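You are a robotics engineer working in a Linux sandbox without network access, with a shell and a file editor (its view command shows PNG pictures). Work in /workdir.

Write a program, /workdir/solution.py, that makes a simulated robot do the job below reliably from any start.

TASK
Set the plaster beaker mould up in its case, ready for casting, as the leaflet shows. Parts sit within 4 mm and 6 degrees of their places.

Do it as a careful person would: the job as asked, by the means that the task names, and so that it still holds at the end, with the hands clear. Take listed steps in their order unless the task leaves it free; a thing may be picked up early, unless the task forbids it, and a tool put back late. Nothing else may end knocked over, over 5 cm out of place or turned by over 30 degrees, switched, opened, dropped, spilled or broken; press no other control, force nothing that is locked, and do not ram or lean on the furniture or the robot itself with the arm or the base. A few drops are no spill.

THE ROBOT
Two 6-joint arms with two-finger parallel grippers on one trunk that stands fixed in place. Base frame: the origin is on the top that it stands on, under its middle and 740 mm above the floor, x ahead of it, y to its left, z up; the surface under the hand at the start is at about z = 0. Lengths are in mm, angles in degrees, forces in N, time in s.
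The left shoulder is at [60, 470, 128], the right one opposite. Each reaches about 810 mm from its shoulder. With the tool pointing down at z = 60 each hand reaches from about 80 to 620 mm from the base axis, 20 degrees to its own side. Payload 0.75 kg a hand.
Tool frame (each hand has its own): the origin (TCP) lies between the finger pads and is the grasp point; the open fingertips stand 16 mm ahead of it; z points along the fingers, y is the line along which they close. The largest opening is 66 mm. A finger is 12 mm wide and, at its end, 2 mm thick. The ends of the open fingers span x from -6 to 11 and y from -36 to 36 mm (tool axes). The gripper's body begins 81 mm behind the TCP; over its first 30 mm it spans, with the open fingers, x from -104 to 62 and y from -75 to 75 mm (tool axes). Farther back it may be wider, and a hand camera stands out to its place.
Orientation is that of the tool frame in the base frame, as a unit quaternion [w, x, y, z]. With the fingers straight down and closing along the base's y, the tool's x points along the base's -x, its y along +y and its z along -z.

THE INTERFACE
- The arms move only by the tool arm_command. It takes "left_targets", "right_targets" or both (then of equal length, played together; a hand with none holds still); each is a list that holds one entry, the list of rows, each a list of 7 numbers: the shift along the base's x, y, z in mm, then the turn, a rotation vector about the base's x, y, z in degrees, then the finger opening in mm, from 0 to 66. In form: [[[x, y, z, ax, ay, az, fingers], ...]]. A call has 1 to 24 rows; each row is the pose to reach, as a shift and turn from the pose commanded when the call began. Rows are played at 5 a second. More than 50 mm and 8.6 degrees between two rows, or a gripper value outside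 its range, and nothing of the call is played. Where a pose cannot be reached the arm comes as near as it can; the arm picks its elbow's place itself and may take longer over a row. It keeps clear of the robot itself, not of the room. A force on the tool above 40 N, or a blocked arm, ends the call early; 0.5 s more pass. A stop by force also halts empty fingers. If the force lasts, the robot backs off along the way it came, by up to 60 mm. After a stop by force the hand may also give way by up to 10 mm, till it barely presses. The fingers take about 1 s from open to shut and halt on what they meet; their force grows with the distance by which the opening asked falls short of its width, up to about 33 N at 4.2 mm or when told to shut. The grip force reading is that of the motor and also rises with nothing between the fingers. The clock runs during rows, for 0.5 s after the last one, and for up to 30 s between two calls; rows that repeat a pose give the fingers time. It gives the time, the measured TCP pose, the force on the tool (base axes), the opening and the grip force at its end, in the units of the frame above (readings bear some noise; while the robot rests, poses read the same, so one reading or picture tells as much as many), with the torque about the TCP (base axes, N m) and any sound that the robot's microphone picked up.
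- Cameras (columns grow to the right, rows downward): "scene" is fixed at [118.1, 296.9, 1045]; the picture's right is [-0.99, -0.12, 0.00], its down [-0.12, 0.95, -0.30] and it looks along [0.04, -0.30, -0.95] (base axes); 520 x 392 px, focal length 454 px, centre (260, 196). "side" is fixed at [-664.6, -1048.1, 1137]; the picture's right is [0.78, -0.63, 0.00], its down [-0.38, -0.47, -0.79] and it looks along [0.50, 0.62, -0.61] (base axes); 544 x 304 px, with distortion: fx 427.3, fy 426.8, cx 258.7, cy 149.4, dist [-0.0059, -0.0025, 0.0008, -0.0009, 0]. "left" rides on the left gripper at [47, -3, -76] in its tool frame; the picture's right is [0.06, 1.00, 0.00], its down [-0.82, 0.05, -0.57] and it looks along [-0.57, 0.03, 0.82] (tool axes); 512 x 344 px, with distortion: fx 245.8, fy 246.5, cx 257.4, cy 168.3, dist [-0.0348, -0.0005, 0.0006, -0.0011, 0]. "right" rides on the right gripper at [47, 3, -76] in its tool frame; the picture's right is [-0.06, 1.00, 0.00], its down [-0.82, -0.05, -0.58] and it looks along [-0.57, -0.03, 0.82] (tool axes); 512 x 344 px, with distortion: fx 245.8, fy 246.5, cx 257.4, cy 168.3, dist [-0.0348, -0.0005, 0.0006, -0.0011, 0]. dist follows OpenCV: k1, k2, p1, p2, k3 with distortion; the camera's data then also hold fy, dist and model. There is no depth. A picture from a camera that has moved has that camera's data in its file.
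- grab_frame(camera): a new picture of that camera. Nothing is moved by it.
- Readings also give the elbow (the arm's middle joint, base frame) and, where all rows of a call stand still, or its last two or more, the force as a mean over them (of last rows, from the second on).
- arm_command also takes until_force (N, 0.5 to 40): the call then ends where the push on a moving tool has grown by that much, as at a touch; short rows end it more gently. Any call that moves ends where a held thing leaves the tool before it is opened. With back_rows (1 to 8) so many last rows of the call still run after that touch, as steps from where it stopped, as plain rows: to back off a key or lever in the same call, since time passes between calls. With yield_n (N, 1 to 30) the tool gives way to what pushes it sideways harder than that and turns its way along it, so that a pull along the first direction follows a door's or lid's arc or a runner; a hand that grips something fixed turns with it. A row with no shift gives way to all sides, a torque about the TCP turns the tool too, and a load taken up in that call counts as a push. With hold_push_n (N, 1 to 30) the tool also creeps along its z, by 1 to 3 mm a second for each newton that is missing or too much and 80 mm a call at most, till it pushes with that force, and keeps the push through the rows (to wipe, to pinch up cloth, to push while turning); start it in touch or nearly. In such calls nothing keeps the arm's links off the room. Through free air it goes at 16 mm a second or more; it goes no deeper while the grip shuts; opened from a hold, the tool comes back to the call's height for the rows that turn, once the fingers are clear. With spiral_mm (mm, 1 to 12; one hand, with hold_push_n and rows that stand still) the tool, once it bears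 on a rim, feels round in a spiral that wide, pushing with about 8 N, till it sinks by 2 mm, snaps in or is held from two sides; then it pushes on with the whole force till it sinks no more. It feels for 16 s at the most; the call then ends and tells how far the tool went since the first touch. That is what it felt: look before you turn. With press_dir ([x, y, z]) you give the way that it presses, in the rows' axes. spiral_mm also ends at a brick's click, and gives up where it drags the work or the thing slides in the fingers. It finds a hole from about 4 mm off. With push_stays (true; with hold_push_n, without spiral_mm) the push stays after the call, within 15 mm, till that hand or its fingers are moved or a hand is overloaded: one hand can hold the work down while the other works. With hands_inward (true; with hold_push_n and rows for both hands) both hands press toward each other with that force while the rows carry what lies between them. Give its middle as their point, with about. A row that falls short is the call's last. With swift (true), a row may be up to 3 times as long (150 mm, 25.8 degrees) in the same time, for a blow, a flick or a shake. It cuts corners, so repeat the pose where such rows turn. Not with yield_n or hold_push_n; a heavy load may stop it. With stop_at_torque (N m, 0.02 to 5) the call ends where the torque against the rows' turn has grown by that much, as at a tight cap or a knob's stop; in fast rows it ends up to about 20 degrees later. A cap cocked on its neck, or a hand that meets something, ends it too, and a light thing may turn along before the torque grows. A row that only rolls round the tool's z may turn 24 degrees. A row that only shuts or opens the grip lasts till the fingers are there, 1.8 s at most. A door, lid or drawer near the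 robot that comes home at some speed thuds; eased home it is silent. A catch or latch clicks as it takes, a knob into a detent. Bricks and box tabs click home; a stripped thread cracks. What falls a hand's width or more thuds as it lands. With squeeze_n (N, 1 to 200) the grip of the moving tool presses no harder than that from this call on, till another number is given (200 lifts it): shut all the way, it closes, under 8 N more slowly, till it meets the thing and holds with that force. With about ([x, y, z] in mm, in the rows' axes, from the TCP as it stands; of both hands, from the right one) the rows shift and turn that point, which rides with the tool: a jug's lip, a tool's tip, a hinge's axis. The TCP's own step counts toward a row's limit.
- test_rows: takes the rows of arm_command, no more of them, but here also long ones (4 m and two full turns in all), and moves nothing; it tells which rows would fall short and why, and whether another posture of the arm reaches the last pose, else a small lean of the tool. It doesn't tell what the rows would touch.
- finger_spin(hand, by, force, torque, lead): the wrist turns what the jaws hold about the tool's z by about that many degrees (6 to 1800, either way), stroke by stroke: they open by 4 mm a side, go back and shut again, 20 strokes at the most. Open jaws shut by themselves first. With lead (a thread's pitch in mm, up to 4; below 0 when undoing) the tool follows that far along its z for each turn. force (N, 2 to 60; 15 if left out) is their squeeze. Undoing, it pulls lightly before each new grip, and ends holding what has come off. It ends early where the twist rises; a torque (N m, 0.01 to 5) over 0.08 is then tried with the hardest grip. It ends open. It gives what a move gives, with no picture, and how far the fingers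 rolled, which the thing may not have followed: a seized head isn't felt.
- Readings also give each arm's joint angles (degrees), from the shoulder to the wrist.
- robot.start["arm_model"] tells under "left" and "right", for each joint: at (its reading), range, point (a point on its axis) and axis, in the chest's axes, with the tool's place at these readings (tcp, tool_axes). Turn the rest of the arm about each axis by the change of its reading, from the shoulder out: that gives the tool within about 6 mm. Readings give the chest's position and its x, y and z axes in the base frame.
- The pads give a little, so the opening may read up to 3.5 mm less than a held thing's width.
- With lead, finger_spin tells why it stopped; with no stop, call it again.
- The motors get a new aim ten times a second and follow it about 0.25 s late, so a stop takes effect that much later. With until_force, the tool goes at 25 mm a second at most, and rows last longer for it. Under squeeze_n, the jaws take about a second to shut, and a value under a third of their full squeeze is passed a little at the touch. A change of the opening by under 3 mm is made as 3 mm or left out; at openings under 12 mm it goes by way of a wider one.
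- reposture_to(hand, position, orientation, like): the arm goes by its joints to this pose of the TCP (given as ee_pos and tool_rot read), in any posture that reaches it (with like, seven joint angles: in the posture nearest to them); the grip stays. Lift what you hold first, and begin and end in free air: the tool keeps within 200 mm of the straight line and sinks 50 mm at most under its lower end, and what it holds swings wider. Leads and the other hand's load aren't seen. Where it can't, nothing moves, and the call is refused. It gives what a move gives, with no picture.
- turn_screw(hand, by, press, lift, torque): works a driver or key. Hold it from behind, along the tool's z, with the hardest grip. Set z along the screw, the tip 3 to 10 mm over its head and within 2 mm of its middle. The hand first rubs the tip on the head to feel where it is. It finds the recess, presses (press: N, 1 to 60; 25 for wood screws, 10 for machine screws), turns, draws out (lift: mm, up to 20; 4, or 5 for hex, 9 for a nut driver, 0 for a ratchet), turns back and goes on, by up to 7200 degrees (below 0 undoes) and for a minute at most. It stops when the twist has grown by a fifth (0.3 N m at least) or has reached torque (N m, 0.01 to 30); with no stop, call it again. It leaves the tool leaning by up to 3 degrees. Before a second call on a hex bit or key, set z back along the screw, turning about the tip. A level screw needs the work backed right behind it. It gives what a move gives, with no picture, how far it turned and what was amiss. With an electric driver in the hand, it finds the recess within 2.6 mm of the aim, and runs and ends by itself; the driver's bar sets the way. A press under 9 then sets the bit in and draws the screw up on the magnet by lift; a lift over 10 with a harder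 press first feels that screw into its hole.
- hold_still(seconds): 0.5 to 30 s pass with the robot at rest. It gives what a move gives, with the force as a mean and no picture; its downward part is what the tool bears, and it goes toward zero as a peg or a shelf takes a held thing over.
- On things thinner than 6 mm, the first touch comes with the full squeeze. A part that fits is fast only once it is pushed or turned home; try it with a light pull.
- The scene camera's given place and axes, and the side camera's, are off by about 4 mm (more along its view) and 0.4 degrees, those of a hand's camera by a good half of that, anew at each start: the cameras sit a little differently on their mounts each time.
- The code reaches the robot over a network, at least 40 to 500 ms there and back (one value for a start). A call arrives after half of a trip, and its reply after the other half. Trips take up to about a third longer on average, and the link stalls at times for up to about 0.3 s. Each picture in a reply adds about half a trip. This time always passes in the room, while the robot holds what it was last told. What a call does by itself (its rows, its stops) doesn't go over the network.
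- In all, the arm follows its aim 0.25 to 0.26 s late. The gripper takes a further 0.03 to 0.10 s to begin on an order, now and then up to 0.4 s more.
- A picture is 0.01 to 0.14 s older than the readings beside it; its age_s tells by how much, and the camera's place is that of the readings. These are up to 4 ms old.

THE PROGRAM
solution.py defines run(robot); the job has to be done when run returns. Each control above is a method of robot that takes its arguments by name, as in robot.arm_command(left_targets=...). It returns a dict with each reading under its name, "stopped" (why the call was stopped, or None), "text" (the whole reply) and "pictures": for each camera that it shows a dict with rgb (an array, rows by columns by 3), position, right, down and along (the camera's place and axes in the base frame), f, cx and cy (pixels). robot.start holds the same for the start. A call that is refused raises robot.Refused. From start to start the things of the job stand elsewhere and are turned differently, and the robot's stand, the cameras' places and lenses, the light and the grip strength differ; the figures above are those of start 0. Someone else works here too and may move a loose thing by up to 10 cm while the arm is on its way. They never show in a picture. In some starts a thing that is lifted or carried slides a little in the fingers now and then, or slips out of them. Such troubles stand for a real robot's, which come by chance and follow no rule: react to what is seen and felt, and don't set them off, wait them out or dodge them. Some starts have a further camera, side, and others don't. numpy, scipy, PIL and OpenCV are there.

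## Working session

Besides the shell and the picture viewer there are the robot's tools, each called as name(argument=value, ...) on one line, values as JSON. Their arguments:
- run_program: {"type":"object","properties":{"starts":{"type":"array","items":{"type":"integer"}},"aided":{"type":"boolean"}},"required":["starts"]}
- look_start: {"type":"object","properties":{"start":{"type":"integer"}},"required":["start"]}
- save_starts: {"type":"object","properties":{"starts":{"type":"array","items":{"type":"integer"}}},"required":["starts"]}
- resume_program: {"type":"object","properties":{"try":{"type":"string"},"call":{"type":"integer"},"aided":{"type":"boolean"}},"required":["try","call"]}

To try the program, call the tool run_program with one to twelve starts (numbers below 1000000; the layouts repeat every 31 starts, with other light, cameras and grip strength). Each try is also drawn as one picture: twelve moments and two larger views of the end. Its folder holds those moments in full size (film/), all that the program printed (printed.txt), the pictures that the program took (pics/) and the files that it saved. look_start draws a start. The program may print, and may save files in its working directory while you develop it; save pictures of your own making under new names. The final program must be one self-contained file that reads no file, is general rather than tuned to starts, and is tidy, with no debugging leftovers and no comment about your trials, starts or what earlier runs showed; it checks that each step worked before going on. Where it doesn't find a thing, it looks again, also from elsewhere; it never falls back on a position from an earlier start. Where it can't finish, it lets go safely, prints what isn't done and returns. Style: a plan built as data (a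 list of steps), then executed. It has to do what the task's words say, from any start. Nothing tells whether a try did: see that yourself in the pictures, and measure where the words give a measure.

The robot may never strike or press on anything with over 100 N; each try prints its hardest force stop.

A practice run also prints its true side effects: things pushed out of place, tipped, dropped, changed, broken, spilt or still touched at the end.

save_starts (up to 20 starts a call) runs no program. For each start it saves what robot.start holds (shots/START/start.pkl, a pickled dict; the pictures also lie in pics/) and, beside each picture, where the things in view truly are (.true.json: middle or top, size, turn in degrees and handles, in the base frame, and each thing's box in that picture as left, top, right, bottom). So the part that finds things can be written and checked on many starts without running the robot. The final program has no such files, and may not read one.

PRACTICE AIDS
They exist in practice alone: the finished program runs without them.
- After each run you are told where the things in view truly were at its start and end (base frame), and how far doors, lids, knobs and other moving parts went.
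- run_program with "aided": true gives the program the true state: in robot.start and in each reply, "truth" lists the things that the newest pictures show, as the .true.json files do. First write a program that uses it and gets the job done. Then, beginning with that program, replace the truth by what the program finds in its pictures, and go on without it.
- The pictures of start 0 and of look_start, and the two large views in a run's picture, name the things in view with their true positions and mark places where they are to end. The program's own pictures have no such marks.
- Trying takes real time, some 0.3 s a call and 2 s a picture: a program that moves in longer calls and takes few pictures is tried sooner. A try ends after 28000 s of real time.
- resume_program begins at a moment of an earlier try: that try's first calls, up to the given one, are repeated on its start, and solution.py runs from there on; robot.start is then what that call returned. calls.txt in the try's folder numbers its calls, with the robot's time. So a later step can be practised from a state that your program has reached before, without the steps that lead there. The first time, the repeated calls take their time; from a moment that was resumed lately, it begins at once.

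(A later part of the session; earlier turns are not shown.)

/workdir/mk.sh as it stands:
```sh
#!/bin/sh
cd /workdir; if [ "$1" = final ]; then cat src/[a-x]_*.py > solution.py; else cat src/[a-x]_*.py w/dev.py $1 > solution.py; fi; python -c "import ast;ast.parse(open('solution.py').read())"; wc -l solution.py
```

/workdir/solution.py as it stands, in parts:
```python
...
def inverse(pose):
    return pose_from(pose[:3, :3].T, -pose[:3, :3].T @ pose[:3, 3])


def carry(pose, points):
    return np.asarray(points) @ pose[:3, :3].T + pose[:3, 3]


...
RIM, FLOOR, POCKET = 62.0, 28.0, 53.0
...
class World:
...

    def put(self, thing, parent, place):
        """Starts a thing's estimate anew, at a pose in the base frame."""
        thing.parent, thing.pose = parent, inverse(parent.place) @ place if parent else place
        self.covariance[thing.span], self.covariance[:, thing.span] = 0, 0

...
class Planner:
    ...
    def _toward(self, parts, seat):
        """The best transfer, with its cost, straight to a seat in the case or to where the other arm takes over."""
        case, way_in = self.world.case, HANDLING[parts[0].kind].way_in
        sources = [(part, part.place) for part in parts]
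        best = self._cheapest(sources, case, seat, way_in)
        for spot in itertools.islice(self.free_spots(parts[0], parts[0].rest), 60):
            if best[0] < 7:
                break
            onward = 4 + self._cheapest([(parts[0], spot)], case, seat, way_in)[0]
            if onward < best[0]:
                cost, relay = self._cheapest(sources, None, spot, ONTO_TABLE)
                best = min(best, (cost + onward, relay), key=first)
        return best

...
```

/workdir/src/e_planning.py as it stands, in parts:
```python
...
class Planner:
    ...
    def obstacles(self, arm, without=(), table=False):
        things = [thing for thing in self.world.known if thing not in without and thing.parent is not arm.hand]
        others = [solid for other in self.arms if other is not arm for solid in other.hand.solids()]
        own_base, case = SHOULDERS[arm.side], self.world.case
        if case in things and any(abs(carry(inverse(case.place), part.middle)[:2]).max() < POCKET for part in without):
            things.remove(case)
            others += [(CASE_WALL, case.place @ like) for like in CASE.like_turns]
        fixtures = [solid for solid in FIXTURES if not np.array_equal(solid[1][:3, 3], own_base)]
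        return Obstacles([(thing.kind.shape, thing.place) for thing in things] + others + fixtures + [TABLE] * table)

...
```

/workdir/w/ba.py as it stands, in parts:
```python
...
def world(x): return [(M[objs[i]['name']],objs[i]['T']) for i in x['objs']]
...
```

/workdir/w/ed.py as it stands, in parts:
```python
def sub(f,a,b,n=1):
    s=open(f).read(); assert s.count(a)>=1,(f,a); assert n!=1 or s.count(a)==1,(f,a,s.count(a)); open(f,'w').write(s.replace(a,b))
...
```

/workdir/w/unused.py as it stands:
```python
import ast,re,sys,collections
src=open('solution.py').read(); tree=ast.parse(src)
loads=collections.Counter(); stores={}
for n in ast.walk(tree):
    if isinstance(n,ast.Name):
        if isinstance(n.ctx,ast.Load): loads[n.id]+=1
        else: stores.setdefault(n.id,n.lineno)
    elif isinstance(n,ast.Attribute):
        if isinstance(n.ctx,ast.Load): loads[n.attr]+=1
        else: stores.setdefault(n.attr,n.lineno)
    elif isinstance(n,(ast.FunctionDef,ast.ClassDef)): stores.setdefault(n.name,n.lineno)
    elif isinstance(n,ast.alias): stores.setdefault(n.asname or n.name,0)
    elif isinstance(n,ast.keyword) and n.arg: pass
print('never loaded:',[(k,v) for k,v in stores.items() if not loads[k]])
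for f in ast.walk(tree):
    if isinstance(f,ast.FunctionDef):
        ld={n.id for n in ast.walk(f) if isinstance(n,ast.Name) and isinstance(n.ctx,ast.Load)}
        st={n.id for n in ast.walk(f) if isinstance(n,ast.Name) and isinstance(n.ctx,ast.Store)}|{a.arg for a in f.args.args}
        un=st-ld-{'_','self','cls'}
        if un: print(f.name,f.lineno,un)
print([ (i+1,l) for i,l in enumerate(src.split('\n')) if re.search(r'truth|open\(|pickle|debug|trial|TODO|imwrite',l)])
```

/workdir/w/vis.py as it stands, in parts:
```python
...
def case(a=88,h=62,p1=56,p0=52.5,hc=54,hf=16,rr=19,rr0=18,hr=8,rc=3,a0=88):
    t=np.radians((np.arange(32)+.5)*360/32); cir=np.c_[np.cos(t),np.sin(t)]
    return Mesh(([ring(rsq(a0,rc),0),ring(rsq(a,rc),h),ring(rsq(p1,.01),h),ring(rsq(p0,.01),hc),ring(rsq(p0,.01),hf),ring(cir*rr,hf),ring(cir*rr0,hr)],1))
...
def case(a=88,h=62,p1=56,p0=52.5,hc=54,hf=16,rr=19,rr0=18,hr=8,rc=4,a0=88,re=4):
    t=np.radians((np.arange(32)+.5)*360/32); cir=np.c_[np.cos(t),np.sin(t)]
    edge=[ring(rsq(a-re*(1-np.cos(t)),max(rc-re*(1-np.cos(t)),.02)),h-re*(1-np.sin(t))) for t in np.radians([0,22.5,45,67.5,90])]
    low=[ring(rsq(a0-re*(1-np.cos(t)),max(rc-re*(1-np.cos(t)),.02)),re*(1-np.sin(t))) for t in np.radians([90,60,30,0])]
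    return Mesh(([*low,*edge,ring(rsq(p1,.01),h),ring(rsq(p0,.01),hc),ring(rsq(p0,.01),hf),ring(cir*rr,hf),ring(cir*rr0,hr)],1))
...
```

```bash
cd /workdir && cat src/d_motion.py; cat w/ed.py; cat w/dev.py; ls runs | tail -12
```

```text
# ---------------------------------------------------------------- moving an arm

WIDEST = 66


class Arm:
    """Brings an arm's joints to rest at wanted readings.

    Friction leaves each joint behind its command, by an amount that depends on the way it
    last turned. The commands lead by that lag, and the lag is learnt from every free move.
    """

    def __init__(self, robot, world, side):
        self.robot, self.world, self.side, self.hand = robot, world, side, world.hands[side]
        self.learnt = np.zeros((2, 6))
        self.command, self.opening = self.hand.joints, WIDEST
        self.load, self.width = None, None

    @property
    def gripping(self):
        """Whether the fingers stand about as far apart as the load is wide."""
        return 0.55 * self.width < self.hand.opening < self.width + 8

    def lags(self, joints):
        """Reading less command, for joints that rise (first row) and for joints that fall."""
        frames = joint_frames(self.side, joints)
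        elbow, wrist = ((inverse(frames[0]) @ frames[k])[0, 3] for k in (2, 3))
        sag = (0.75 * elbow + 1.25 * wrist) / 102 - 6
        return self.learnt + [[-0.12, 0.12 + 0.08 * sag, -0.12, -0.07, -0.16, -0.12],
                              [0.11, 2.15 + 0.25 * sag, 0.85, 0.12, 0.25, 0.18]]

    def anchor(self):
        """Gives the arm a known command, the one that holds it where it is."""
        self.command = np.clip(self.hand.joints - self.lags(self.hand.joints).mean(0), JOINTS_LOW, JOINTS_HIGH)
        tool = tool_at(self.side, self.command)
        x, y, z, w = Rotation.from_matrix(tool[:3, :3]).as_quat().tolist()
        self.world.read(self.robot.reposture_to(hand=self.side, position=tool[:3, 3].tolist(),
                                                orientation=[w, x, y, z]))

    def _step(self, start, end):
        start, end = tool_at(self.side, start), tool_at(self.side, end)
        return np.r_[end[:3, 3] - start[:3, 3], to_twist(end @ inverse(start))[3:]]

    def play(self, commands, **options):
        """Plays joint commands, one a row, with more rows where a step would be too long."""
        rows = [self.command]
        for command in commands:
            step = self._step(rows[-1], command)
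            count = 1 + int(max(np.linalg.norm(step[:3]) / 42, np.linalg.norm(step[3:]) / 7.4))
            rows += list(np.linspace(rows[-1], command, count + 1)[1:])
        for k in range(1, len(rows), 24):
            batch = rows[k:k + 24]
            targets = [[*self._step(self.command, row).tolist(), float(self.opening)] for row in batch]
            reply = self.robot.arm_command(**{f'{self.side}_targets': [targets]}, **options)
            self.world.read(reply)
            self.command = batch[-1]
            if reply['stopped'] or 'out of reach' in reply['text']:
                self.anchor()
                raise Setback(reply['stopped'] or f'the {self.side} arm fell short')

    def follow(self, path, learn=True):
        """Goes through a list of joint readings, and then rests every joint in the middle of its friction."""
        commands, at, command = [], self.hand.joints, self.command
        way = travelled = np.zeros(6)
        for joints in path:
            heading = np.where(abs(joints - at) > 0.015, np.sign(joints - at), 0)
            rising, falling = self.lags(joints)
            lag = np.where(heading > 0, rising, falling)
            if not commands:
                command = np.where(heading, 0.25 * command + 0.75 * (at - lag), command)
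                commands.append(command)
            command = np.where(heading, joints - lag, command)
            travelled = np.where(heading * way < 0, 0, travelled) + abs(heading * (joints - at))
            way, at = np.where(heading, heading, way), np.where(heading, joints, at)
            commands.append(command)
        self.play(commands + [command, command, np.where(way, at - self.lags(at).mean(0), command)])
        if learn:
            missed = np.clip(self.hand.joints - at, -1, 1) * (travelled > 0.4)
            self.learnt += missed * np.where([way > 0, way < 0], 0.5, 0.25)

    def swing(self, stops):
        """Goes by its joints from stop to stop, slowing at each."""
        path, at = [], self.hand.joints
        for stop in stops:
            length = max(np.linalg.norm(self._step(at, stop)[:3]) / 22, abs(stop - at).max() / 4.2)
            path += [at + (stop - at) * share for share in eased(length)]
            at = stop
        self.follow(path)

    def _checked(self, path):
        if not all(within_limits(joints, 0.5) for joints in path):
            raise Setback(f'the {self.side} arm cannot reach that far')
        return path

    def slide(self, tools, pace=12, learn=True):
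        """Takes the tool in straight lines through some true poses, by about this many mm a row."""
        path, at = [], self.hand.place
        for tool in tools:
            twist = to_twist(inverse(at) @ tool)
            length = max(np.linalg.norm(twist[:3]) / pace, np.linalg.norm(twist[3:]) / 3)
            path += [self.hand.joints_for(at @ from_twist(twist * share)) for share in eased(length)]
            at = tool
        self.follow(self._checked(path), learn)

    def sweep(self, tools):
        """Takes the tool through true poses, one a row."""
        self.follow(self._checked([self.hand.joints_for(tool) for tool in tools]), learn=False)

    def lift(self, height):
        """Raises the tool by this much, or as far as the arm reaches."""
        for rise in np.arange(height, 0, -8):
            if within_limits(self.hand.joints_for(shift(z=rise) @ self.hand.place), 3):
                return self.slide([shift(z=rise) @ self.hand.place])

    def miss(self, tool, point, joints=None):
        """The shift of a point given in the tool's frame, and the turn, that are lacking to a pose."""
        at = self.hand.place if joints is None else self.hand.frames(joints)[-1]
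        return np.r_[carry(tool, point) - carry(at, point), to_twist(tool @ inverse(at))[3:]]

    def _trimmed(self, joints, tool, point):
        """The posture with a point of the tool brought over its place, by the joints that have little friction."""
        fine, frames = np.eye(6)[:, [0, 3, 4, 5]], self.hand.frames(joints)
        weights = np.diag(1 / np.array([0.15, 0.15, 5, 0.7, 0.7, 0.2]))
        gain = adjoint(shift(*-carry(frames[-1], point))) @ joint_twists(frames) @ fine
        return joints + fine @ np.linalg.lstsq(weights @ gain, weights @ self.miss(tool, point, joints), rcond=None)[0]

    def trim(self, tool, point, near):
        """Brings a point of the tool this near to the upright through its place at a pose."""
        for _ in range(3):
            miss = self.miss(tool, point)
            if np.hypot(*miss[:2]) < near and abs(miss[5]) < near:
                break
            self.follow([self._trimmed(self.hand.joints, tool, point)], learn=False)

    def steer(self, tools, point):
        """Leads a point of the tool through poses, one a row, that differ mainly in their height."""
        levels = [self.hand.joints_for(shift(z=self.miss(tool, point)[2]) @ self.hand.place) for tool in tools]
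        path = [self._trimmed(joints, tool, point) for joints, tool in zip(levels, tools)]
        self.follow(self._checked(path), learn=False)

    def set_fingers(self, opening, **options):
        self.opening = min(opening, WIDEST)
        self.play([self.command] * 7, **options)


def eased(length):
    """Shares of a way that start and end slowly, a few more than its length in rows."""
    if length < 1e-3:
        return []
    return (1 - np.cos(np.linspace(0, np.pi, 2 + int(length + min(length, 2))))[1:]) / 2


def sub(f,a,b,n=1):
    s=open(f).read(); assert s.count(a)>=1,(f,a); assert n!=1 or s.count(a)==1,(f,a,s.count(a)); open(f,'w').write(s.replace(a,b))
def between(f,a,b,new):
    s=open(f).read(); i=s.index(a); j=s.index(b,i) if b else len(s); open(f,'w').write(s[:i]+new+s[j:])
A,B,C,D,P,J=['/workdir/src/'+x for x in('a_geometry.py','b_vision.py','c_world.py','d_motion.py','e_planning.py','f_job.py')]; V='/workdir/w/dev.py'

# ================= development hooks (not part of the final program)
import pickle, time, traceback
np.set_printoptions(precision=1, suppress=True, linewidth=220, sign=' ', floatmode='fixed')
_K={'side piece':SIDE,'collar half':COLLAR,'foot piece':FOOT,'filling cup':CUP,'mould band':BAND,'mould case':CASE,'leaflet':LEAFLET}
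_D=dict(n=0,truth=None,time=0,calls=0,rec=[],job=None)
_GIVEUP=2; _KEEP=False
_log=open('log.txt','w')
def _L(*a): print('%3d %4.0f'%(_D['calls'],_D['time']),*a,file=_log,flush=True)
class _Robot:
    def __init__(s,r): s.r=r; s.start=r.start; s.Refused=r.Refused
    def __getattr__(s,n):
        def f(**kw):
            try: r=getattr(s.r,n)(**kw)
            except Exception as e: _L('REFUSED',n,str(e)[:300]); raise
            _D['calls']+=1; _D['time']=r.get('time',_D['time']); _D['rec'].append((n,kw,r)); _D['load']=_D['job'] and [a.load and a.load.kind.name for a in _D['job'].arms]; r['load']=_D['load']
            if n=='grab_frame': _D['truth']=r.get('truth'); _D['rgb']=r['pictures'][kw['camera']]['rgb']
            else:
                _D['last']=r
                if r.get('stopped') or 'reach' in r['text'] or 'sound' in r['text'].lower() or 'heard' in r['text'].lower(): _L('REPLY',n,r.get('stopped'),[l for l in r['text'].split('\n') if not l.startswith(('left','right','chest','time','stopped'))])
            return r
        return f
def _truthlist():
    t=_D['truth']
    if not t: return []
    if isinstance(t,dict): t=t.get('things',[x for v in t.values() if isinstance(v,list) for x in v])
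    return [x for x in t if x.get('name') in _K]
def _mid(k): return (k.shape.low+k.shape.high)/2
def _err(W,th):
    """estimate minus truth, relative to the case when seen, in the thing's frame"""
    T=_truthlist(); c=[t for t in T if _K[t['name']] is th.kind]
    if not c: return None
    cs=[t for t in T if t['name']=='mould case']
    if cs: _D['case']=cs[0]
    fix=np.eye(4); cs=_D.get('case')
    if cs and W.case.pose is not None:
        y=yaw_of(W.case.place); fix=standing(*cs['centre'][:2],y+(cs['yaw']-y+45)%90-45)@inverse(W.case.place)
    P=fix@th.place; m=carry(P,_mid(th.kind)); t=min(c,key=lambda t:np.linalg.norm(m-t['centre'])); p=th.kind.period or 1e-3; _D['t']=t
    return np.r_[(m-t['centre'])@P[:3,:3],(yaw_of(P)-t['yaw']+p/2)%p-p/2]
def _overlay(W,view,name,s=2):
    cam=W.cameras[name]; im=cv2.resize(np.ascontiguousarray(np.clip(view.rgb[:,:,::-1],0,255)).astype(np.uint8),None,fx=s,fy=s,interpolation=cv2.INTER_CUBIC)
    none=np.zeros(len(W.covariance))
    for th,e in W._sight(view,cam,W.known,none).items():
        px,_=e.project(W.before(cam,th,none)[0])
        for p,o in zip(px,e.outer): cv2.circle(im,tuple(int(round(v*16)) for v in (p+.5)*s-.5),14,(0,0,255) if o else (255,0,255),-1,cv2.LINE_AA,4)
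    return im
_track=World.track
def _t(W,view,name,doubted=None):
    t0=time.process_time(); pre=None if doubted is None else doubted.place
    m=_track(W,view,name,doubted); _D['n']+=1; dt=time.process_time()-t0
    s=' '.join('%s%d:%d/%.0f/%.0f%s'%(t.kind.name[:2],W.things.index(t),x.samples,x.sharp*100,x.filled*100,'' if x.good else '!' if x.bad else '?') for t,x in m.items() if x.seen and (t is doubted or t is W.case or not x.good))
    if doubted is not None:
        mid=shift(*_mid(doubted.kind)); s+=' | chg %s'%to_twist(inverse(pre@mid)@doubted.place@mid); e=_err(W,doubted)
        if e is not None: s+=' err %s'%e+(' tilt %s'%_D['t']['tilt'] if _D['t']['tilt'] else '')
    _L('  pic%d %s %.1fs'%(_D['n'],name,dt),s)
    im=_overlay(W,view,name); cv2.putText(im,'%d %s'%(_D['n'],name),(8,26),0,.9,(0,255,255),2); cv2.imwrite('ov%03d.jpg'%_D['n'],im,[1,88])
    return m
World.track=_t
def _wrap(cls,name,after=None,before=None):
    f=getattr(cls,name)
    def g(s,*a,**k):
        if before: before(s,*a,**k)
        t0=time.process_time(); r=f(s,*a,**k); _D['dt']=time.process_time()-t0
        if after: after(s,r,*a,**k)
        return r
    setattr(cls,name,g)
_wrap(World,'find_missing',lambda W,r,*a:_L('  find %.1fs missing'%_D['dt'],[t.kind.name for t in W.missing],'leaflet',None if W.leaflet.pose is None else np.r_[W.leaflet.middle[:2],yaw_of(W.leaflet.pose)],[(t['centre'][:2],t['yaw']) for t in _truthlist() if t['name']=='leaflet']))
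_wrap(Job,'attempt',before=lambda J,st:_L('STEP',st.what))
_wrap(Job,'calibrate',lambda J,r:[_L('  errors',a.side,a.hand.errors[:12]) for a in J.arms])
_wrap(Planner,'transfer',lambda P,t,*a:_L(' transfer %.1fs'%_D['dt'],t.arm.side,t.part.kind.name,P.world.things.index(t.part),'at',t.part.middle,'tilt %.0f'%(180-lean_of(t.grip)),'to','case' if t.bed else t.seat[:2,3]))
def _slid(A,r,tools,*a,**k):
    l=_D['last']; _L('  slide miss',A.miss(tools[-1],FINGER_TIP[:3,3]),'F',np.array(l[A.side+'_force']),'w %.1f'%A.hand.opening)
_wrap(Arm,'slide',_slid)
_wrap(Arm,'trim',lambda A,r,tool,p,n:_L('  trim  miss',A.miss(tool,p)))
_wrap(Arm,'set_fingers',lambda A,r,o,**k:_L('  fingers',o,'->',A.hand.opening,_D['last'][A.side+'_finger_force']))
def _rel(J,r,t):
    if t.bed: _L(' RELEASED off',to_twist(inverse(t.seat@shift(*_mid(t.part.kind)))@t.part.pose@shift(*_mid(t.part.kind))),'lean %.1f'%lean_of(t.part.pose))
_wrap(Job,'release',_rel)
_wrap(Job,'sink',lambda J,r,t,v,b:_L('  SINK' if r else '  STALL',t.part.kind.name,v,t.offsets.mean(0)))
_wrap(Job,'lower',lambda J,r,t,st,v,b:_L('  lower to',st[-1],b,'at',t.offsets.mean(0),'max %.1f'%t.offsets[:,2].max(),'rot',to_twist(inverse(t.goal())@t.part.place)[3:],'F',np.array(_D['last'][t.arm.side+'_force'])))
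_wrap(Job,'start',before=lambda J:_D.update(job=J))
_wrap(Job,'watch',lambda J,r,t:_L('  watcher %.1fs'%_D['dt'],J.watcher and J.watcher.hand.place[:3,3]))
def _snap(J):
    W=J.world
    pickle.dump(dict(cov=W.covariance,err={k:h.errors for k,h in W.hands.items()},cams={k:c.pose for k,c in W.cameras.items()},mounts=W.mounts,things=[(t.parent is W.case,t.pose) for t in W.things],learnt=[a.learnt for a in J.arms],seated={PLAN.index(k):W.things.index(v) for k,v in J.seated.items()},start=J.robot.start if 'pictures' in J.robot.start and len(J.robot.start['pictures'])>2 else _D['start0'],cal=J.calibrated),open('snap%03d.pkl'%_D['calls'],'wb'))
    if _D.get('lost',0)>=_GIVEUP: raise RuntimeError('lost part')
_wrap(Job,'survey',before=_snap)
_init=Setback.__init__
def _sb(s,*a): Exception.__init__(s,*a); _D['lost']=_D.get('lost',0)+('not found' in a[0]); _L('SETBACK',*a)
Setback.__init__=_sb
_out=print
def print(*a,**k):
    if k or a[0]=='CRASH' or str(a[0]).startswith('NOT'): _out(*a,**k)
def _load(robot,f):
    S=pickle.load(open(f,'rb')); now=robot.start; robot.start=S['start']; J=_Job(robot); W=J.world; _D.update(job=J,start0=S['start'],last=now)
    W.covariance=S['cov']; W.mounts=S['mounts']
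    for k,h in W.hands.items(): h.errors=S['err'][k]
    for k,c in W.cameras.items(): c.pose=S['cams'][k]
    for t,(inc,p,*rest) in zip(W.things,S['things']): t.parent,t.pose=(W.case if inc else None),p; t.last_seen=None if p is not None else (200,0)
    W.read(robot.hold_still(seconds=0.5))
    for a,l in zip(J.arms,S['learnt']): a.learnt=l; a.anchor()
    J.seated={PLAN[k]:W.things[v] for k,v in S['seated'].items()}; J.started=True; J.calibrated=S['cal']
    return J
_Job=Job; _RESUME=None
_run=run
def run(robot):
    global Job
    if _RESUME: Job=lambda r:_load(r,_RESUME)
    try: _run(_Robot(robot))
    except Exception as e: _L('CRASH',traceback.format_exc()[-600:] if 'lost part' not in str(e) else e); print('CRASH',traceback.format_exc()[-300:] if 'lost part' not in str(e) else e)
    _L('END'); [r.pop('pictures',None) for _,_,r in _D['rec'] if not _KEEP]; print('calls',_D['calls']); pickle.dump((robot.start,_D['rec']),open('rec.pkl','wb'))
def _tr(J,arm,part,tag):
    J.snap(arm.side); t=[t for t in _truthlist() if t['name']==part.kind.name]
    t=t and min(t,key=lambda t:np.linalg.norm(part.middle-t['centre']))
    _L('NOTE',tag,'w %.1f'%arm.hand.opening,'tip',(arm.hand.place@FINGER_TIP)[:3,3],t and {k:t[k] for k in('centre','yaw','tilt')})
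_wrap(_Job,'scoop_up',before=lambda J,p,s:_L('NOTE scoop',s.arm.side,p.rest.tipped,s.steepness,s.tilt,s.yaw,p.middle))
_wrap(Planner,'shove',lambda P,s,p:_L('NOTE shove %.0fs'%_D['dt'],p.middle,'%.0f'%yaw_of(p.place),s and (s.arm.side,carry(s.move,p.middle),'%.0f'%yaw_of(s.move@p.place))))
_wrap(Planner,'_turning',lambda P,t,p:t and _L('NOTE turning %.0fs'%_D['dt'],t.arm.side,t.width,p.rest.tipped,p.middle,'slants %.0f %.0f'%(180-lean_of(p.place@t.grip),180-lean_of(t.seat@t.grip)),t.seat[:3,3]))
_wrap(_Job,'look_closely',lambda J,r,p:_L('NOTE lies',p.rest.tipped,p.middle,'%.0f'%yaw_of(p.place)))
036_start101
036_start102
036_start103
036_start104
036_start105
036_start106
036_start118
036_start96
036_start97
036_start98
036_start99
037_start100
```

```bash
cd /workdir && python - <<'E'
import sys; sys.path.insert(0,'w')
from ed import *
sub(C,'''    def put(self, thing, parent, place):''','''    def in_pocket(self, part):
        return abs(carry(inverse(self.case.place), part.middle)[:2]).max() < POCKET

    def put(self, thing, parent, place):''')
sub(P,'''        if case in things and any(abs(carry(inverse(case.place), part.middle)[:2]).max() < POCKET for part in without):''',
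'''        if case in things and any(map(self.world.in_pocket, without)):''')
sub(P,'''            if best[0] < 7:
                break
            onward''','''            if best[0] < 7 or best[1] and self.world.in_pocket(best[1].part):
                break
            onward''')
E
./mk.sh final && python w/unused.py; awk 'length>120' solution.py | wc -l; grep -n "open(\|pickle\|imwrite\|truth" solution.py; cp solution.py w/final_038.py; rm -rf w/src_038; cp -r src w/src_038
```

```text
2121 solution.py
never loaded: [('_', 1221)]
[]
0
```

run_program(starts=[107,108,109,110,111,112,113,114,115,116,117,119])

```text
start 107: the program ran to its end; ended at 862 s after 359 calls; force stops 0; side effects: none; picture: runs/038_start107/film.png
truly, at the start (base frame, mm): foot piece middle [325.0, 188.0, 13.0], turned -31.0 degrees; side piece middle [205.0, 151.0, 46.0], turned 104.0 degrees; side piece middle [273.0, 371.0, 46.0], turned 93.0 degrees; side piece middle [443.0, 285.0, 46.0], turned -180.0 degrees; side piece middle [452.0, -12.0, 46.0], turned -126.0 degrees; collar half middle [210.0, -169.0, 12.0], turned -94.0 degrees; collar half middle [20.0, -286.0, 12.0], turned 24.0 degrees; mould band middle [328.0, -236.0, 16.0], turned 68.0 degrees; filling cup middle [468.0, 149.0, 25.0], turned -144.0 degrees; mould case middle [275.0, -16.0, 31.0], turned -92.0 degrees; leaflet middle [616.0, -65.0, 133.0], turned -91.0 degrees
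truly, at the end (base frame, mm): foot piece middle [274.0, -17.0, 33.0], turned -122.0 degrees; side piece middle [275.0, 18.0, 74.0], turned 178.0 degrees; side piece middle [310.0, -19.0, 74.0], turned 88.0 degrees; side piece middle [239.0, -16.0, 74.0], turned -92.0 degrees; side piece middle [273.0, -52.0, 74.0], turned -2.0 degrees; collar half middle [251.0, -16.0, 125.0], turned -92.0 degrees; collar half middle [299.0, -18.0, 125.0], turned 88.0 degrees; mould band middle [275.0, -16.0, 110.0], turned 88.0 degrees; filling cup middle [276.0, -17.0, 148.0], turned 94.0 degrees
Done: the foot piece into the recess
Done: the near side piece into the case
Done: the right side piece into the case
Done: the far side piece into the case
Done: the left side piece into the case
Done: the near collar half onto the keys
Done: the far collar half onto the keys
Done: the band onto the shoulders
Done: the filling cup into the collar

start 108: the program ran to its end; ended at 970 s after 293 calls; force stops 8, the hardest at 54 N; side effects: none; picture: runs/038_start108/film.png
truly, at the start (base frame, mm): foot piece middle [129.0, 124.0, 13.0], turned -42.0 degrees; side piece middle [280.0, 178.0, 46.0], turned 36.0 degrees; side piece middle [380.0, 329.0, 46.0], turned -158.0 degrees; side piece middle [359.0, 84.0, 46.0], turned -7.0 degrees; side piece middle [481.0, 228.0, 46.0], turned 75.0 degrees; collar half middle [223.0, -208.0, 12.0], turned -101.0 degrees; collar half middle [299.0, -392.0, 12.0], turned -160.0 degrees; mould band middle [453.0, -402.0, 16.0], turned 64.0 degrees; filling cup middle [473.0, -117.0, 25.0], turned -12.0 degrees; mould case middle [316.0, -42.0, 31.0], turned -93.0 degrees; leaflet middle [648.0, -44.0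, 133.0], turned -97.0 degrees
truly, at the end (base frame, mm): foot piece middle [315.0, -41.0, 33.0], turned -15.0 degrees; side piece middle [301.0, 120.0, 17.0], turned 40.0 degrees; side piece middle [338.0, 393.0, 17.0], turned -163.0 degrees; side piece middle [361.0, 67.0, 48.0], turned -3.0 degrees; side piece middle [280.0, -39.0, 74.0], turned -93.0 degrees; collar half middle [223.0, -208.0, 12.0], turned -101.0 degrees; collar half middle [299.0, -392.0, 12.0], turned -160.0 degrees; mould band middle [453.0, -402.0, 16.0], turned 64.0 degrees; filling cup middle [473.0, -117.0, 25.0], turned -12.0 degrees
Setback: stopped in row 7 (left hand): the held thing left the tool; the commanded pose is now the measured one
Setback: stopped in row 8 (left hand): the held thing left the tool; the commanded pose is now the measured one
Setback: the side piece is not where it was
Setback: stopped in row 8 (left hand): the force on the tool passed its limit at 51 N (the readings are from after the stop); the commanded pose is now the measured one
Setback: stopped in row 6 (left hand): the force on the tool passed its limit at 44 N (the readings are from after the stop); the commanded pose is now the measured one
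Setback: stopped in row 6 (left hand): the force on the tool passed its limit at 46 N (the readings are from after the stop); the commanded pose is now the measured one
Setback: stopped in row 6 (left hand): the force on the tool passed its limit at 46 N (the readings are from after the stop); the commanded pose is now the measured one
Setback: stopped in row 6 (left hand): the force on the tool passed its limit at 54 N (the readings are from after the stop); the commanded pose is now the measured one
Setback: stopped in row 8 (left hand): the force on the tool passed its limit at 41 N (the readings are from after the stop); the commanded pose is now the measured one
Setback: stopped in row 6 (left hand): the force on the tool passed its limit at 45 N (the readings are from after the stop); the commanded pose is now the measured one
Setback: stopped in row 7 (left hand): the force on the tool passed its limit at 52 N (the readings are from after the stop); the commanded pose is now the measured one
Done: the foot piece into the recess
Done: the near side piece into the case
NOT done: the right side piece into the case
NOT done: the far side piece into the case
NOT done: the left side piece into the case
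NOT done: the near collar half onto the keys
NOT done: the far collar half onto the keys
NOT done: the band onto the shoulders
NOT done: the filling cup into the collar

start 109: the program ran to its end; ended at 912 s after 390 calls; force stops 0; side effects: none; picture: runs/038_start109/film.png
truly, at the start (base frame, mm): foot piece middle [392.0, 193.0, 13.0], turned 135.0 degrees; side piece middle [141.0, 80.0, 46.0], turned -18.0 degrees; side piece middle [249.0, 336.0, 46.0], turned -104.0 degrees; side piece middle [402.0, -225.0, 46.0], turned -86.0 degrees; side piece middle [291.0, 243.0, 46.0], turned 80.0 degrees; collar half middle [125.0, -212.0, 12.0], turned -19.0 degrees; collar half middle [99.0, -308.0, 12.0], turned 25.0 degrees; mould band middle [265.0, -378.0, 16.0], turned 70.0 degrees; filling cup middle [424.0, 66.0, 25.0], turned 26.0 degrees; mould case middle [257.0, -86.0, 31.0], turned -98.0 degrees; leaflet middle [577.0, -141.0, 133.0], turned -99.0 degrees
truly, at the end (base frame, mm): foot piece middle [257.0, -86.0, 33.0], turned -143.0 degrees; side piece middle [251.0, -121.0, 74.0], turned -8.0 degrees; side piece middle [263.0, -51.0, 74.0], turned 172.0 degrees; side piece middle [222.0, -80.0, 74.0], turned -98.0 degrees; side piece middle [293.0, -91.0, 74.0], turned 82.0 degrees; collar half middle [233.0, -82.0, 125.0], turned -98.0 degrees; collar half middle [281.0, -90.0, 125.0], turned 82.0 degrees; mould band middle [257.0, -85.0, 110.0], turned 82.0 degrees; filling cup middle [257.0, -87.0, 148.0], turned -41.0 degrees
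Done: the foot piece into the recess
Done: the near side piece into the case
Done: the right side piece into the case
Done: the far side piece into the case
Done: the left side piece into the case
Done: the near collar half onto the keys
Done: the far collar half onto the keys
Done: the band onto the shoulders
Done: the filling cup into the collar

start 110: the program ran to its end; ended at 1012 s after 365 calls; force stops 0; side effects: none; picture: runs/038_start110/film.png
truly, at the start (base frame, mm): foot piece middle [139.0, 277.0, 13.0], turned -87.0 degrees; side piece middle [399.0, 343.0, 46.0], turned 173.0 degrees; side piece middle [266.0, 185.0, 46.0], turned -17.0 degrees; side piece middle [131.0, 176.0, 46.0], turned -89.0 degrees; side piece middle [373.0, 212.0, 46.0], turned 94.0 degrees; collar half middle [340.0, -166.0, 12.0], turned -83.0 degrees; collar half middle [235.0, -273.0, 12.0], turned -73.0 degrees; mould band middle [505.0, -271.0, 16.0], turned -30.0 degrees; filling cup middle [466.0, 12.0, 25.0], turned -99.0 degrees; mould case middle [291.0, 35.0, 31.0], turned -85.0 degrees; leaflet middle [626.0, 68.0, 133.0], turned -86.0 degrees
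truly, at the end (base frame, mm): foot piece middle [291.0, 36.0, 33.0], turned -174.0 degrees; side piece middle [293.0, 0.0, 74.0], turned 4.0 degrees; side piece middle [327.0, 37.0, 74.0], turned 94.0 degrees; side piece middle [255.0, 32.0, 74.0], turned -86.0 degrees; side piece middle [287.0, 71.0, 74.0], turned -176.0 degrees; collar half middle [315.0, 37.0, 125.0], turned 95.0 degrees; collar half middle [267.0, 33.0, 125.0], turned -86.0 degrees; mould band middle [291.0, 36.0, 110.0], turned -85.0 degrees; filling cup middle [290.0, 34.0, 148.0], turned 177.0 degrees
Done: the foot piece into the recess
Done: the near side piece into the case
Done: the right side piece into the case
Done: the far side piece into the case
Done: the left side piece into the case
Done: the near collar half onto the keys
Done: the far collar half onto the keys
Done: the band onto the shoulders
Done: the filling cup into the collar

start 111: the program ran to its end; ended at 1075 s after 392 calls; force stops 0; side effects: none; picture: runs/038_start111/film.png
truly, at the start (base frame, mm): foot piece middle [377.0, 206.0, 13.0], turned -134.0 degrees; side piece middle [308.0, 316.0, 46.0], turned -102.0 degrees; side piece middle [438.0, 332.0, 46.0], turned -16.0 degrees; side piece middle [337.0, 118.0, 46.0], turned -173.0 degrees; side piece middle [100.0, 140.0, 46.0], turned 104.0 degrees; collar half middle [386.0, -246.0, 12.0], turned -65.0 degrees; collar half middle [205.0, -336.0, 12.0], turned -25.0 degrees; mould band middle [538.0, -267.0, 16.0], turned 12.0 degrees; filling cup middle [482.0, 100.0, 25.0], turned 74.0 degrees; mould case middle [342.0, -16.0, 31.0], turned -85.0 degrees; leaflet middle [647.0, 53.0, 133.0], turned -86.0 degrees
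truly, at the end (base frame, mm): foot piece middle [342.0, -16.0, 33.0], turned -159.0 degrees; side piece middle [378.0, -14.0, 74.0], turned 95.0 degrees; side piece middle [306.0, -20.0, 74.0], turned -85.0 degrees; side piece middle [339.0, 18.0, 74.0], turned -175.0 degrees; side piece middle [344.0, -52.0, 74.0], turned 5.0 degrees; collar half middle [318.0, -18.0, 125.0], turned -85.0 degrees; collar half middle [366.0, -13.0, 125.0], turned 95.0 degrees; mould band middle [342.0, -16.0, 110.0], turned 95.0 degrees; filling cup middle [342.0, -15.0, 148.0], turned 133.0 degrees
Done: the foot piece into the recess
Done: the near side piece into the case
Done: the right side piece into the case
Done: the far side piece into the case
Done: the left side piece into the case
Done: the near collar half onto the keys
Done: the far collar half onto the keys
Done: the band onto the shoulders
Done: the filling cup into the collar

start 112: the program ran to its end; ended at 937 s after 369 calls; force stops 0; side effects: none; picture: runs/038_start112/film.png
truly, at the start (base frame, mm): foot piece middle [359.0, 264.0, 13.0], turned -132.0 degrees; side piece middle [234.0, 93.0, 46.0], turned 87.0 degrees; side piece middle [222.0, 335.0, 46.0], turned -83.0 degrees; side piece middle [87.0, 111.0, 46.0], turned 44.0 degrees; side piece middle [313.0, 126.0, 46.0], turned 69.0 degrees; collar half middle [327.0, -260.0, 12.0], turned 53.0 degrees; collar half middle [299.0, -385.0, 12.0], turned 132.0 degrees; mould band middle [475.0, -416.0, 16.0], turned -108.0 degrees; filling cup middle [470.0, -139.0, 25.0], turned 127.0 degrees; mould case middle [308.0, -63.0, 31.0], turned -82.0 degrees; leaflet middle [622.0, -42.0, 133.0], turned -81.0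 degrees
truly, at the end (base frame, mm): foot piece middle [308.0, -62.0, 33.0], turned 117.0 degrees; side piece middle [312.0, -98.0, 74.0], turned 8.0 degrees; side piece middle [303.0, -27.0, 74.0], turned -172.0 degrees; side piece middle [273.0, -68.0, 74.0], turned -82.0 degrees; side piece middle [344.0, -59.0, 74.0], turned 98.0 degrees; collar half middle [284.0, -65.0, 125.0], turned -82.0 degrees; collar half middle [332.0, -59.0, 125.0], turned 98.0 degrees; mould band middle [308.0, -62.0, 110.0], turned -82.0 degrees; filling cup middle [307.0, -61.0, 148.0], turned 44.0 degrees
Setback: the band is not where it was
Done: the foot piece into the recess
Done: the near side piece into the case
Done: the right side piece into the case
Done: the far side piece into the case
Done: the left side piece into the case
Done: the near collar half onto the keys
Done: the far collar half onto the keys
Done: the band onto the shoulders
Done: the filling cup into the collar

start 113: the program ran to its end; ended at 1155 s after 411 calls; force stops 0; side effects: none; picture: runs/038_start113/film.png
truly, at the start (base frame, mm): foot piece middle [119.0, 165.0, 13.0], turned 102.0 degrees; side piece middle [309.0, 383.0, 46.0], turned 55.0 degrees; side piece middle [270.0, 151.0, 46.0], turned 174.0 degrees; side piece middle [395.0, 229.0, 46.0], turned -52.0 degrees; side piece middle [159.0, 349.0, 46.0], turned 69.0 degrees; collar half middle [163.0, -213.0, 12.0], turned 59.0 degrees; collar half middle [240.0, -338.0, 12.0], turned -38.0 degrees; mould band middle [410.0, -278.0, 16.0], turned -139.0 degrees; filling cup middle [406.0, 112.0, 25.0], turned -75.0 degrees; mould case middle [312.0, -27.0, 31.0], turned -92.0 degrees; leaflet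 middle [651.0, -15.0, 133.0], turned -92.0 degrees
truly, at the end (base frame, mm): foot piece middle [311.0, -27.0, 33.0], turned -172.0 degrees; side piece middle [276.0, -27.0, 74.0], turned -92.0 degrees; side piece middle [310.0, -63.0, 74.0], turned -2.0 degrees; side piece middle [347.0, -29.0, 74.0], turned 88.0 degrees; side piece middle [312.0, 8.0, 74.0], turned 178.0 degrees; collar half middle [335.0, -28.0, 125.0], turned 88.0 degrees; collar half middle [287.0, -26.0, 125.0], turned -92.0 degrees; mould band middle [311.0, -27.0, 110.0], turned -92.0 degrees; filling cup middle [312.0, -28.0, 148.0], turned -14.0 degrees
Setback: stopped in row 7 (left hand): the held thing left the tool; the commanded pose is now the measured one
Done: the foot piece into the recess
Done: the near side piece into the case
Done: the right side piece into the case
Done: the far side piece into the case
Done: the left side piece into the case
Done: the near collar half onto the keys
Done: the far collar half onto the keys
Done: the band onto the shoulders
Done: the filling cup into the collar

start 114: the program ran to its end; ended at 1233 s after 439 calls; force stops 0; side effects: none; picture: runs/038_start114/film.png
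truly, at the start (base frame, mm): foot piece middle [318.0, 123.0, 13.0], turned 176.0 degrees; side piece middle [234.0, 204.0, 46.0], turned 115.0 degrees; side piece middle [78.0, 174.0, 46.0], turned -68.0 degrees; side piece middle [139.0, -17.0, 46.0], turned -76.0 degrees; side piece middle [423.0, 156.0, 46.0], turned 160.0 degrees; collar half middle [318.0, -523.0, 12.0], turned 140.0 degrees; collar half middle [190.0, -191.0, 12.0], turned 63.0 degrees; mould band middle [385.0, -300.0, 16.0], turned -26.0 degrees; filling cup middle [485.0, -61.0, 25.0], turned -110.0 degrees; mould case middle [337.0, -95.0, 31.0], turned -86.0 degrees; leaflet middle [666.0, -132.0, 133.0], turned -87.0 degrees
truly, at the end (base frame, mm): foot piece middle [336.0, -95.0, 33.0], turned -1.0 degrees; side piece middle [372.0, -93.0, 74.0], turned 93.0 degrees; side piece middle [338.0, -130.0, 74.0], turned 3.0 degrees; side piece middle [301.0, -97.0, 74.0], turned -87.0 degrees; side piece middle [335.0, -59.0, 74.0], turned -177.0 degrees; collar half middle [312.0, -96.0, 125.0], turned -87.0 degrees; collar half middle [360.0, -93.0, 125.0], turned 93.0 degrees; mould band middle [337.0, -94.0, 110.0], turned -87.0 degrees; filling cup middle [336.0, -93.0, 148.0], turned 163.0 degrees
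Done: the foot piece into the recess
Done: the near side piece into the case
Done: the right side piece into the case
Done: the far side piece into the case
Done: the left side piece into the case
Done: the near collar half onto the keys
Done: the far collar half onto the keys
Done: the band onto the shoulders
Done: the filling cup into the collar

start 115: the program ran to its end; ended at 1241 s after 472 calls; force stops 0; side effects: none; picture: runs/038_start115/film.png
truly, at the start (base frame, mm): foot piece middle [527.0, 394.0, 13.0], turned -32.0 degrees; side piece middle [419.0, 353.0, 46.0], turned 115.0 degrees; side piece middle [375.0, 157.0, 46.0], turned -17.0 degrees; side piece middle [551.0, 235.0, 46.0], turned 159.0 degrees; side piece middle [86.0, 142.0, 46.0], turned 156.0 degrees; collar half middle [133.0, -70.0, 12.0], turned -145.0 degrees; collar half middle [159.0, -275.0, 12.0], turned 88.0 degrees; mould band middle [384.0, -219.0, 16.0], turned 110.0 degrees; filling cup middle [476.0, -26.0, 25.0], turned 78.0 degrees; mould case middle [315.0, 24.0, 31.0], turned -101.0 degrees; leaflet middle [642.0, -52.0, 133.0], turned -100.0 degrees
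truly, at the end (base frame, mm): foot piece middle [315.0, 24.0, 33.0], turned -130.0 degrees; side piece middle [308.0, -11.0, 74.0], turned -11.0 degrees; side piece middle [350.0, 17.0, 74.0], turned 79.0 degrees; side piece middle [322.0, 58.0, 74.0], turned 169.0 degrees; side piece middle [280.0, 30.0, 74.0], turned -101.0 degrees; collar half middle [292.0, 28.0, 125.0], turned -100.0 degrees; collar half middle [339.0, 19.0, 125.0], turned 79.0 degrees; mould band middle [316.0, 24.0, 110.0], turned 79.0 degrees; filling cup middle [317.0, 24.0, 148.0], turned 8.0 degrees
Setback: the left arm cannot reach that far
Setback: stopped in row 9 (right hand): the held thing left the tool; the commanded pose is now the measured one
Setback: the collar half is not where it was
Done: the foot piece into the recess
Done: the near side piece into the case
Done: the right side piece into the case
Done: the far side piece into the case
Done: the left side piece into the case
Done: the near collar half onto the keys
Done: the far collar half onto the keys
Done: the band onto the shoulders
Done: the filling cup into the collar

start 116: the program ran to its end; ended at 915 s after 369 calls; force stops 0; side effects: none; picture: runs/038_start116/film.png
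truly, at the start (base frame, mm): foot piece middle [423.0, 132.0, 13.0], turned 97.0 degrees; side piece middle [379.0, 245.0, 46.0], turned 86.0 degrees; side piece middle [195.0, 234.0, 46.0], turned -89.0 degrees; side piece middle [418.0, -19.0, 46.0], turned 71.0 degrees; side piece middle [26.0, 136.0, 46.0], turned 74.0 degrees; collar half middle [17.0, -159.0, 12.0], turned 50.0 degrees; collar half middle [90.0, -301.0, 12.0], turned 94.0 degrees; mould band middle [310.0, -273.0, 16.0], turned -99.0 degrees; filling cup middle [426.0, -127.0, 25.0], turned -30.0 degrees; mould case middle [251.0, -68.0, 31.0], turned -91.0 degrees; leaflet middle [587.0, -88.0, 133.0], turned -94.0 degrees
truly, at the end (base frame, mm): foot piece middle [251.0, -69.0, 33.0], turned -54.0 degrees; side piece middle [286.0, -70.0, 74.0], turned 89.0 degrees; side piece middle [215.0, -68.0, 74.0], turned -91.0 degrees; side piece middle [249.0, -104.0, 74.0], turned -1.0 degrees; side piece middle [252.0, -34.0, 74.0], turned 178.0 degrees; collar half middle [227.0, -68.0, 125.0], turned -91.0 degrees; collar half middle [274.0, -69.0, 125.0], turned 88.0 degrees; mould band middle [251.0, -69.0, 110.0], turned -92.0 degrees; filling cup middle [250.0, -68.0, 148.0], turned -93.0 degrees
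Done: the foot piece into the recess
Done: the near side piece into the case
Done: the right side piece into the case
Done: the far side piece into the case
Done: the left side piece into the case
Done: the near collar half onto the keys
Done: the far collar half onto the keys
Done: the band onto the shoulders
Done: the filling cup into the collar

start 117: the program ran to its end; ended at 869 s after 358 calls; force stops 0; side effects: none; picture: runs/038_start117/film.png
truly, at the start (base frame, mm): foot piece middle [202.0, 166.0, 13.0], turned 176.0 degrees; side piece middle [221.0, 318.0, 46.0], turned 7.0 degrees; side piece middle [360.0, 208.0, 46.0], turned 140.0 degrees; side piece middle [-3.0, 134.0, 46.0], turned 102.0 degrees; side piece middle [301.0, 446.0, 46.0], turned -26.0 degrees; collar half middle [161.0, -177.0, 12.0], turned -51.0 degrees; collar half middle [352.0, -357.0, 12.0], turned 163.0 degrees; mould band middle [360.0, -199.0, 16.0], turned -96.0 degrees; filling cup middle [491.0, -225.0, 25.0], turned -78.0 degrees; mould case middle [284.0, 24.0, 31.0], turned -82.0 degrees; leaflet middle [594.0, 110.0, 133.0], turned -80.0 degrees
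truly, at the end (base frame, mm): foot piece middle [284.0, 24.0, 33.0], turned 95.0 degrees; side piece middle [249.0, 19.0, 74.0], turned -82.0 degrees; side piece middle [288.0, -12.0, 74.0], turned 8.0 degrees; side piece middle [280.0, 58.0, 74.0], turned -172.0 degrees; side piece middle [320.0, 28.0, 74.0], turned 98.0 degrees; collar half middle [261.0, 21.0, 125.0], turned -82.0 degrees; collar half middle [308.0, 27.0, 125.0], turned 98.0 degrees; mould band middle [284.0, 24.0, 110.0], turned -82.0 degrees; filling cup middle [285.0, 24.0, 148.0], turned 139.0 degrees
Done: the foot piece into the recess
Done: the near side piece into the case
Done: the right side piece into the case
Done: the far side piece into the case
Done: the left side piece into the case
Done: the near collar half onto the keys
Done: the far collar half onto the keys
Done: the band onto the shoulders
Done: the filling cup into the collar

start 119: the program ran to its end; ended at 1289 s after 516 calls; force stops 0; side effects: none; picture: runs/038_start119/film.png
truly, at the start (base frame, mm): foot piece middle [537.0, 332.0, 13.0], turned 161.0 degrees; side piece middle [151.0, 105.0, 46.0], turned 34.0 degrees; side piece middle [198.0, 347.0, 46.0], turned 37.0 degrees; side piece middle [552.0, 181.0, 46.0], turned 0.0 degrees; side piece middle [463.0, 54.0, 46.0], turned -90.0 degrees; collar half middle [130.0, -151.0, 12.0], turned 46.0 degrees; collar half middle [176.0, -301.0, 12.0], turned -65.0 degrees; mould band middle [370.0, -300.0, 16.0], turned -51.0 degrees; filling cup middle [241.0, -130.0, 25.0], turned 154.0 degrees; mould case middle [327.0, 15.0, 31.0], turned -97.0 degrees; leaflet middle [632.0, -99.0, 133.0], turned -100.0 degrees
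truly, at the end (base frame, mm): foot piece middle [327.0, 15.0, 33.0], turned 63.0 degrees; side piece middle [291.0, 19.0, 74.0], turned -97.0 degrees; side piece middle [331.0, 49.0, 74.0], turned 173.0 degrees; side piece middle [322.0, -20.0, 74.0], turned -7.0 degrees; side piece middle [363.0, 10.0, 74.0], turned 83.0 degrees; collar half middle [303.0, 17.0, 125.0], turned -97.0 degrees; collar half middle [351.0, 12.0, 125.0], turned 83.0 degrees; mould band middle [327.0, 16.0, 110.0], turned -97.0 degrees; filling cup middle [327.0, 15.0, 148.0], turned 176.0 degrees
Setback: stopped in row 14 (left hand): the held thing left the tool; the commanded pose is now the measured one
Setback: stopped in row 8 (left hand): the held thing left the tool; the commanded pose is now the measured one
Setback: stopped in row 8 (left hand): the held thing left the tool; the commanded pose is now the measured one
Done: the foot piece into the recess
Done: the near side piece into the case
Done: the right side piece into the case
Done: the far side piece into the case
Done: the left side piece into the case
Done: the near collar half onto the keys
Done: the far collar half onto the keys
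Done: the band onto the shoulders
Done: the filling cup into the collar
```

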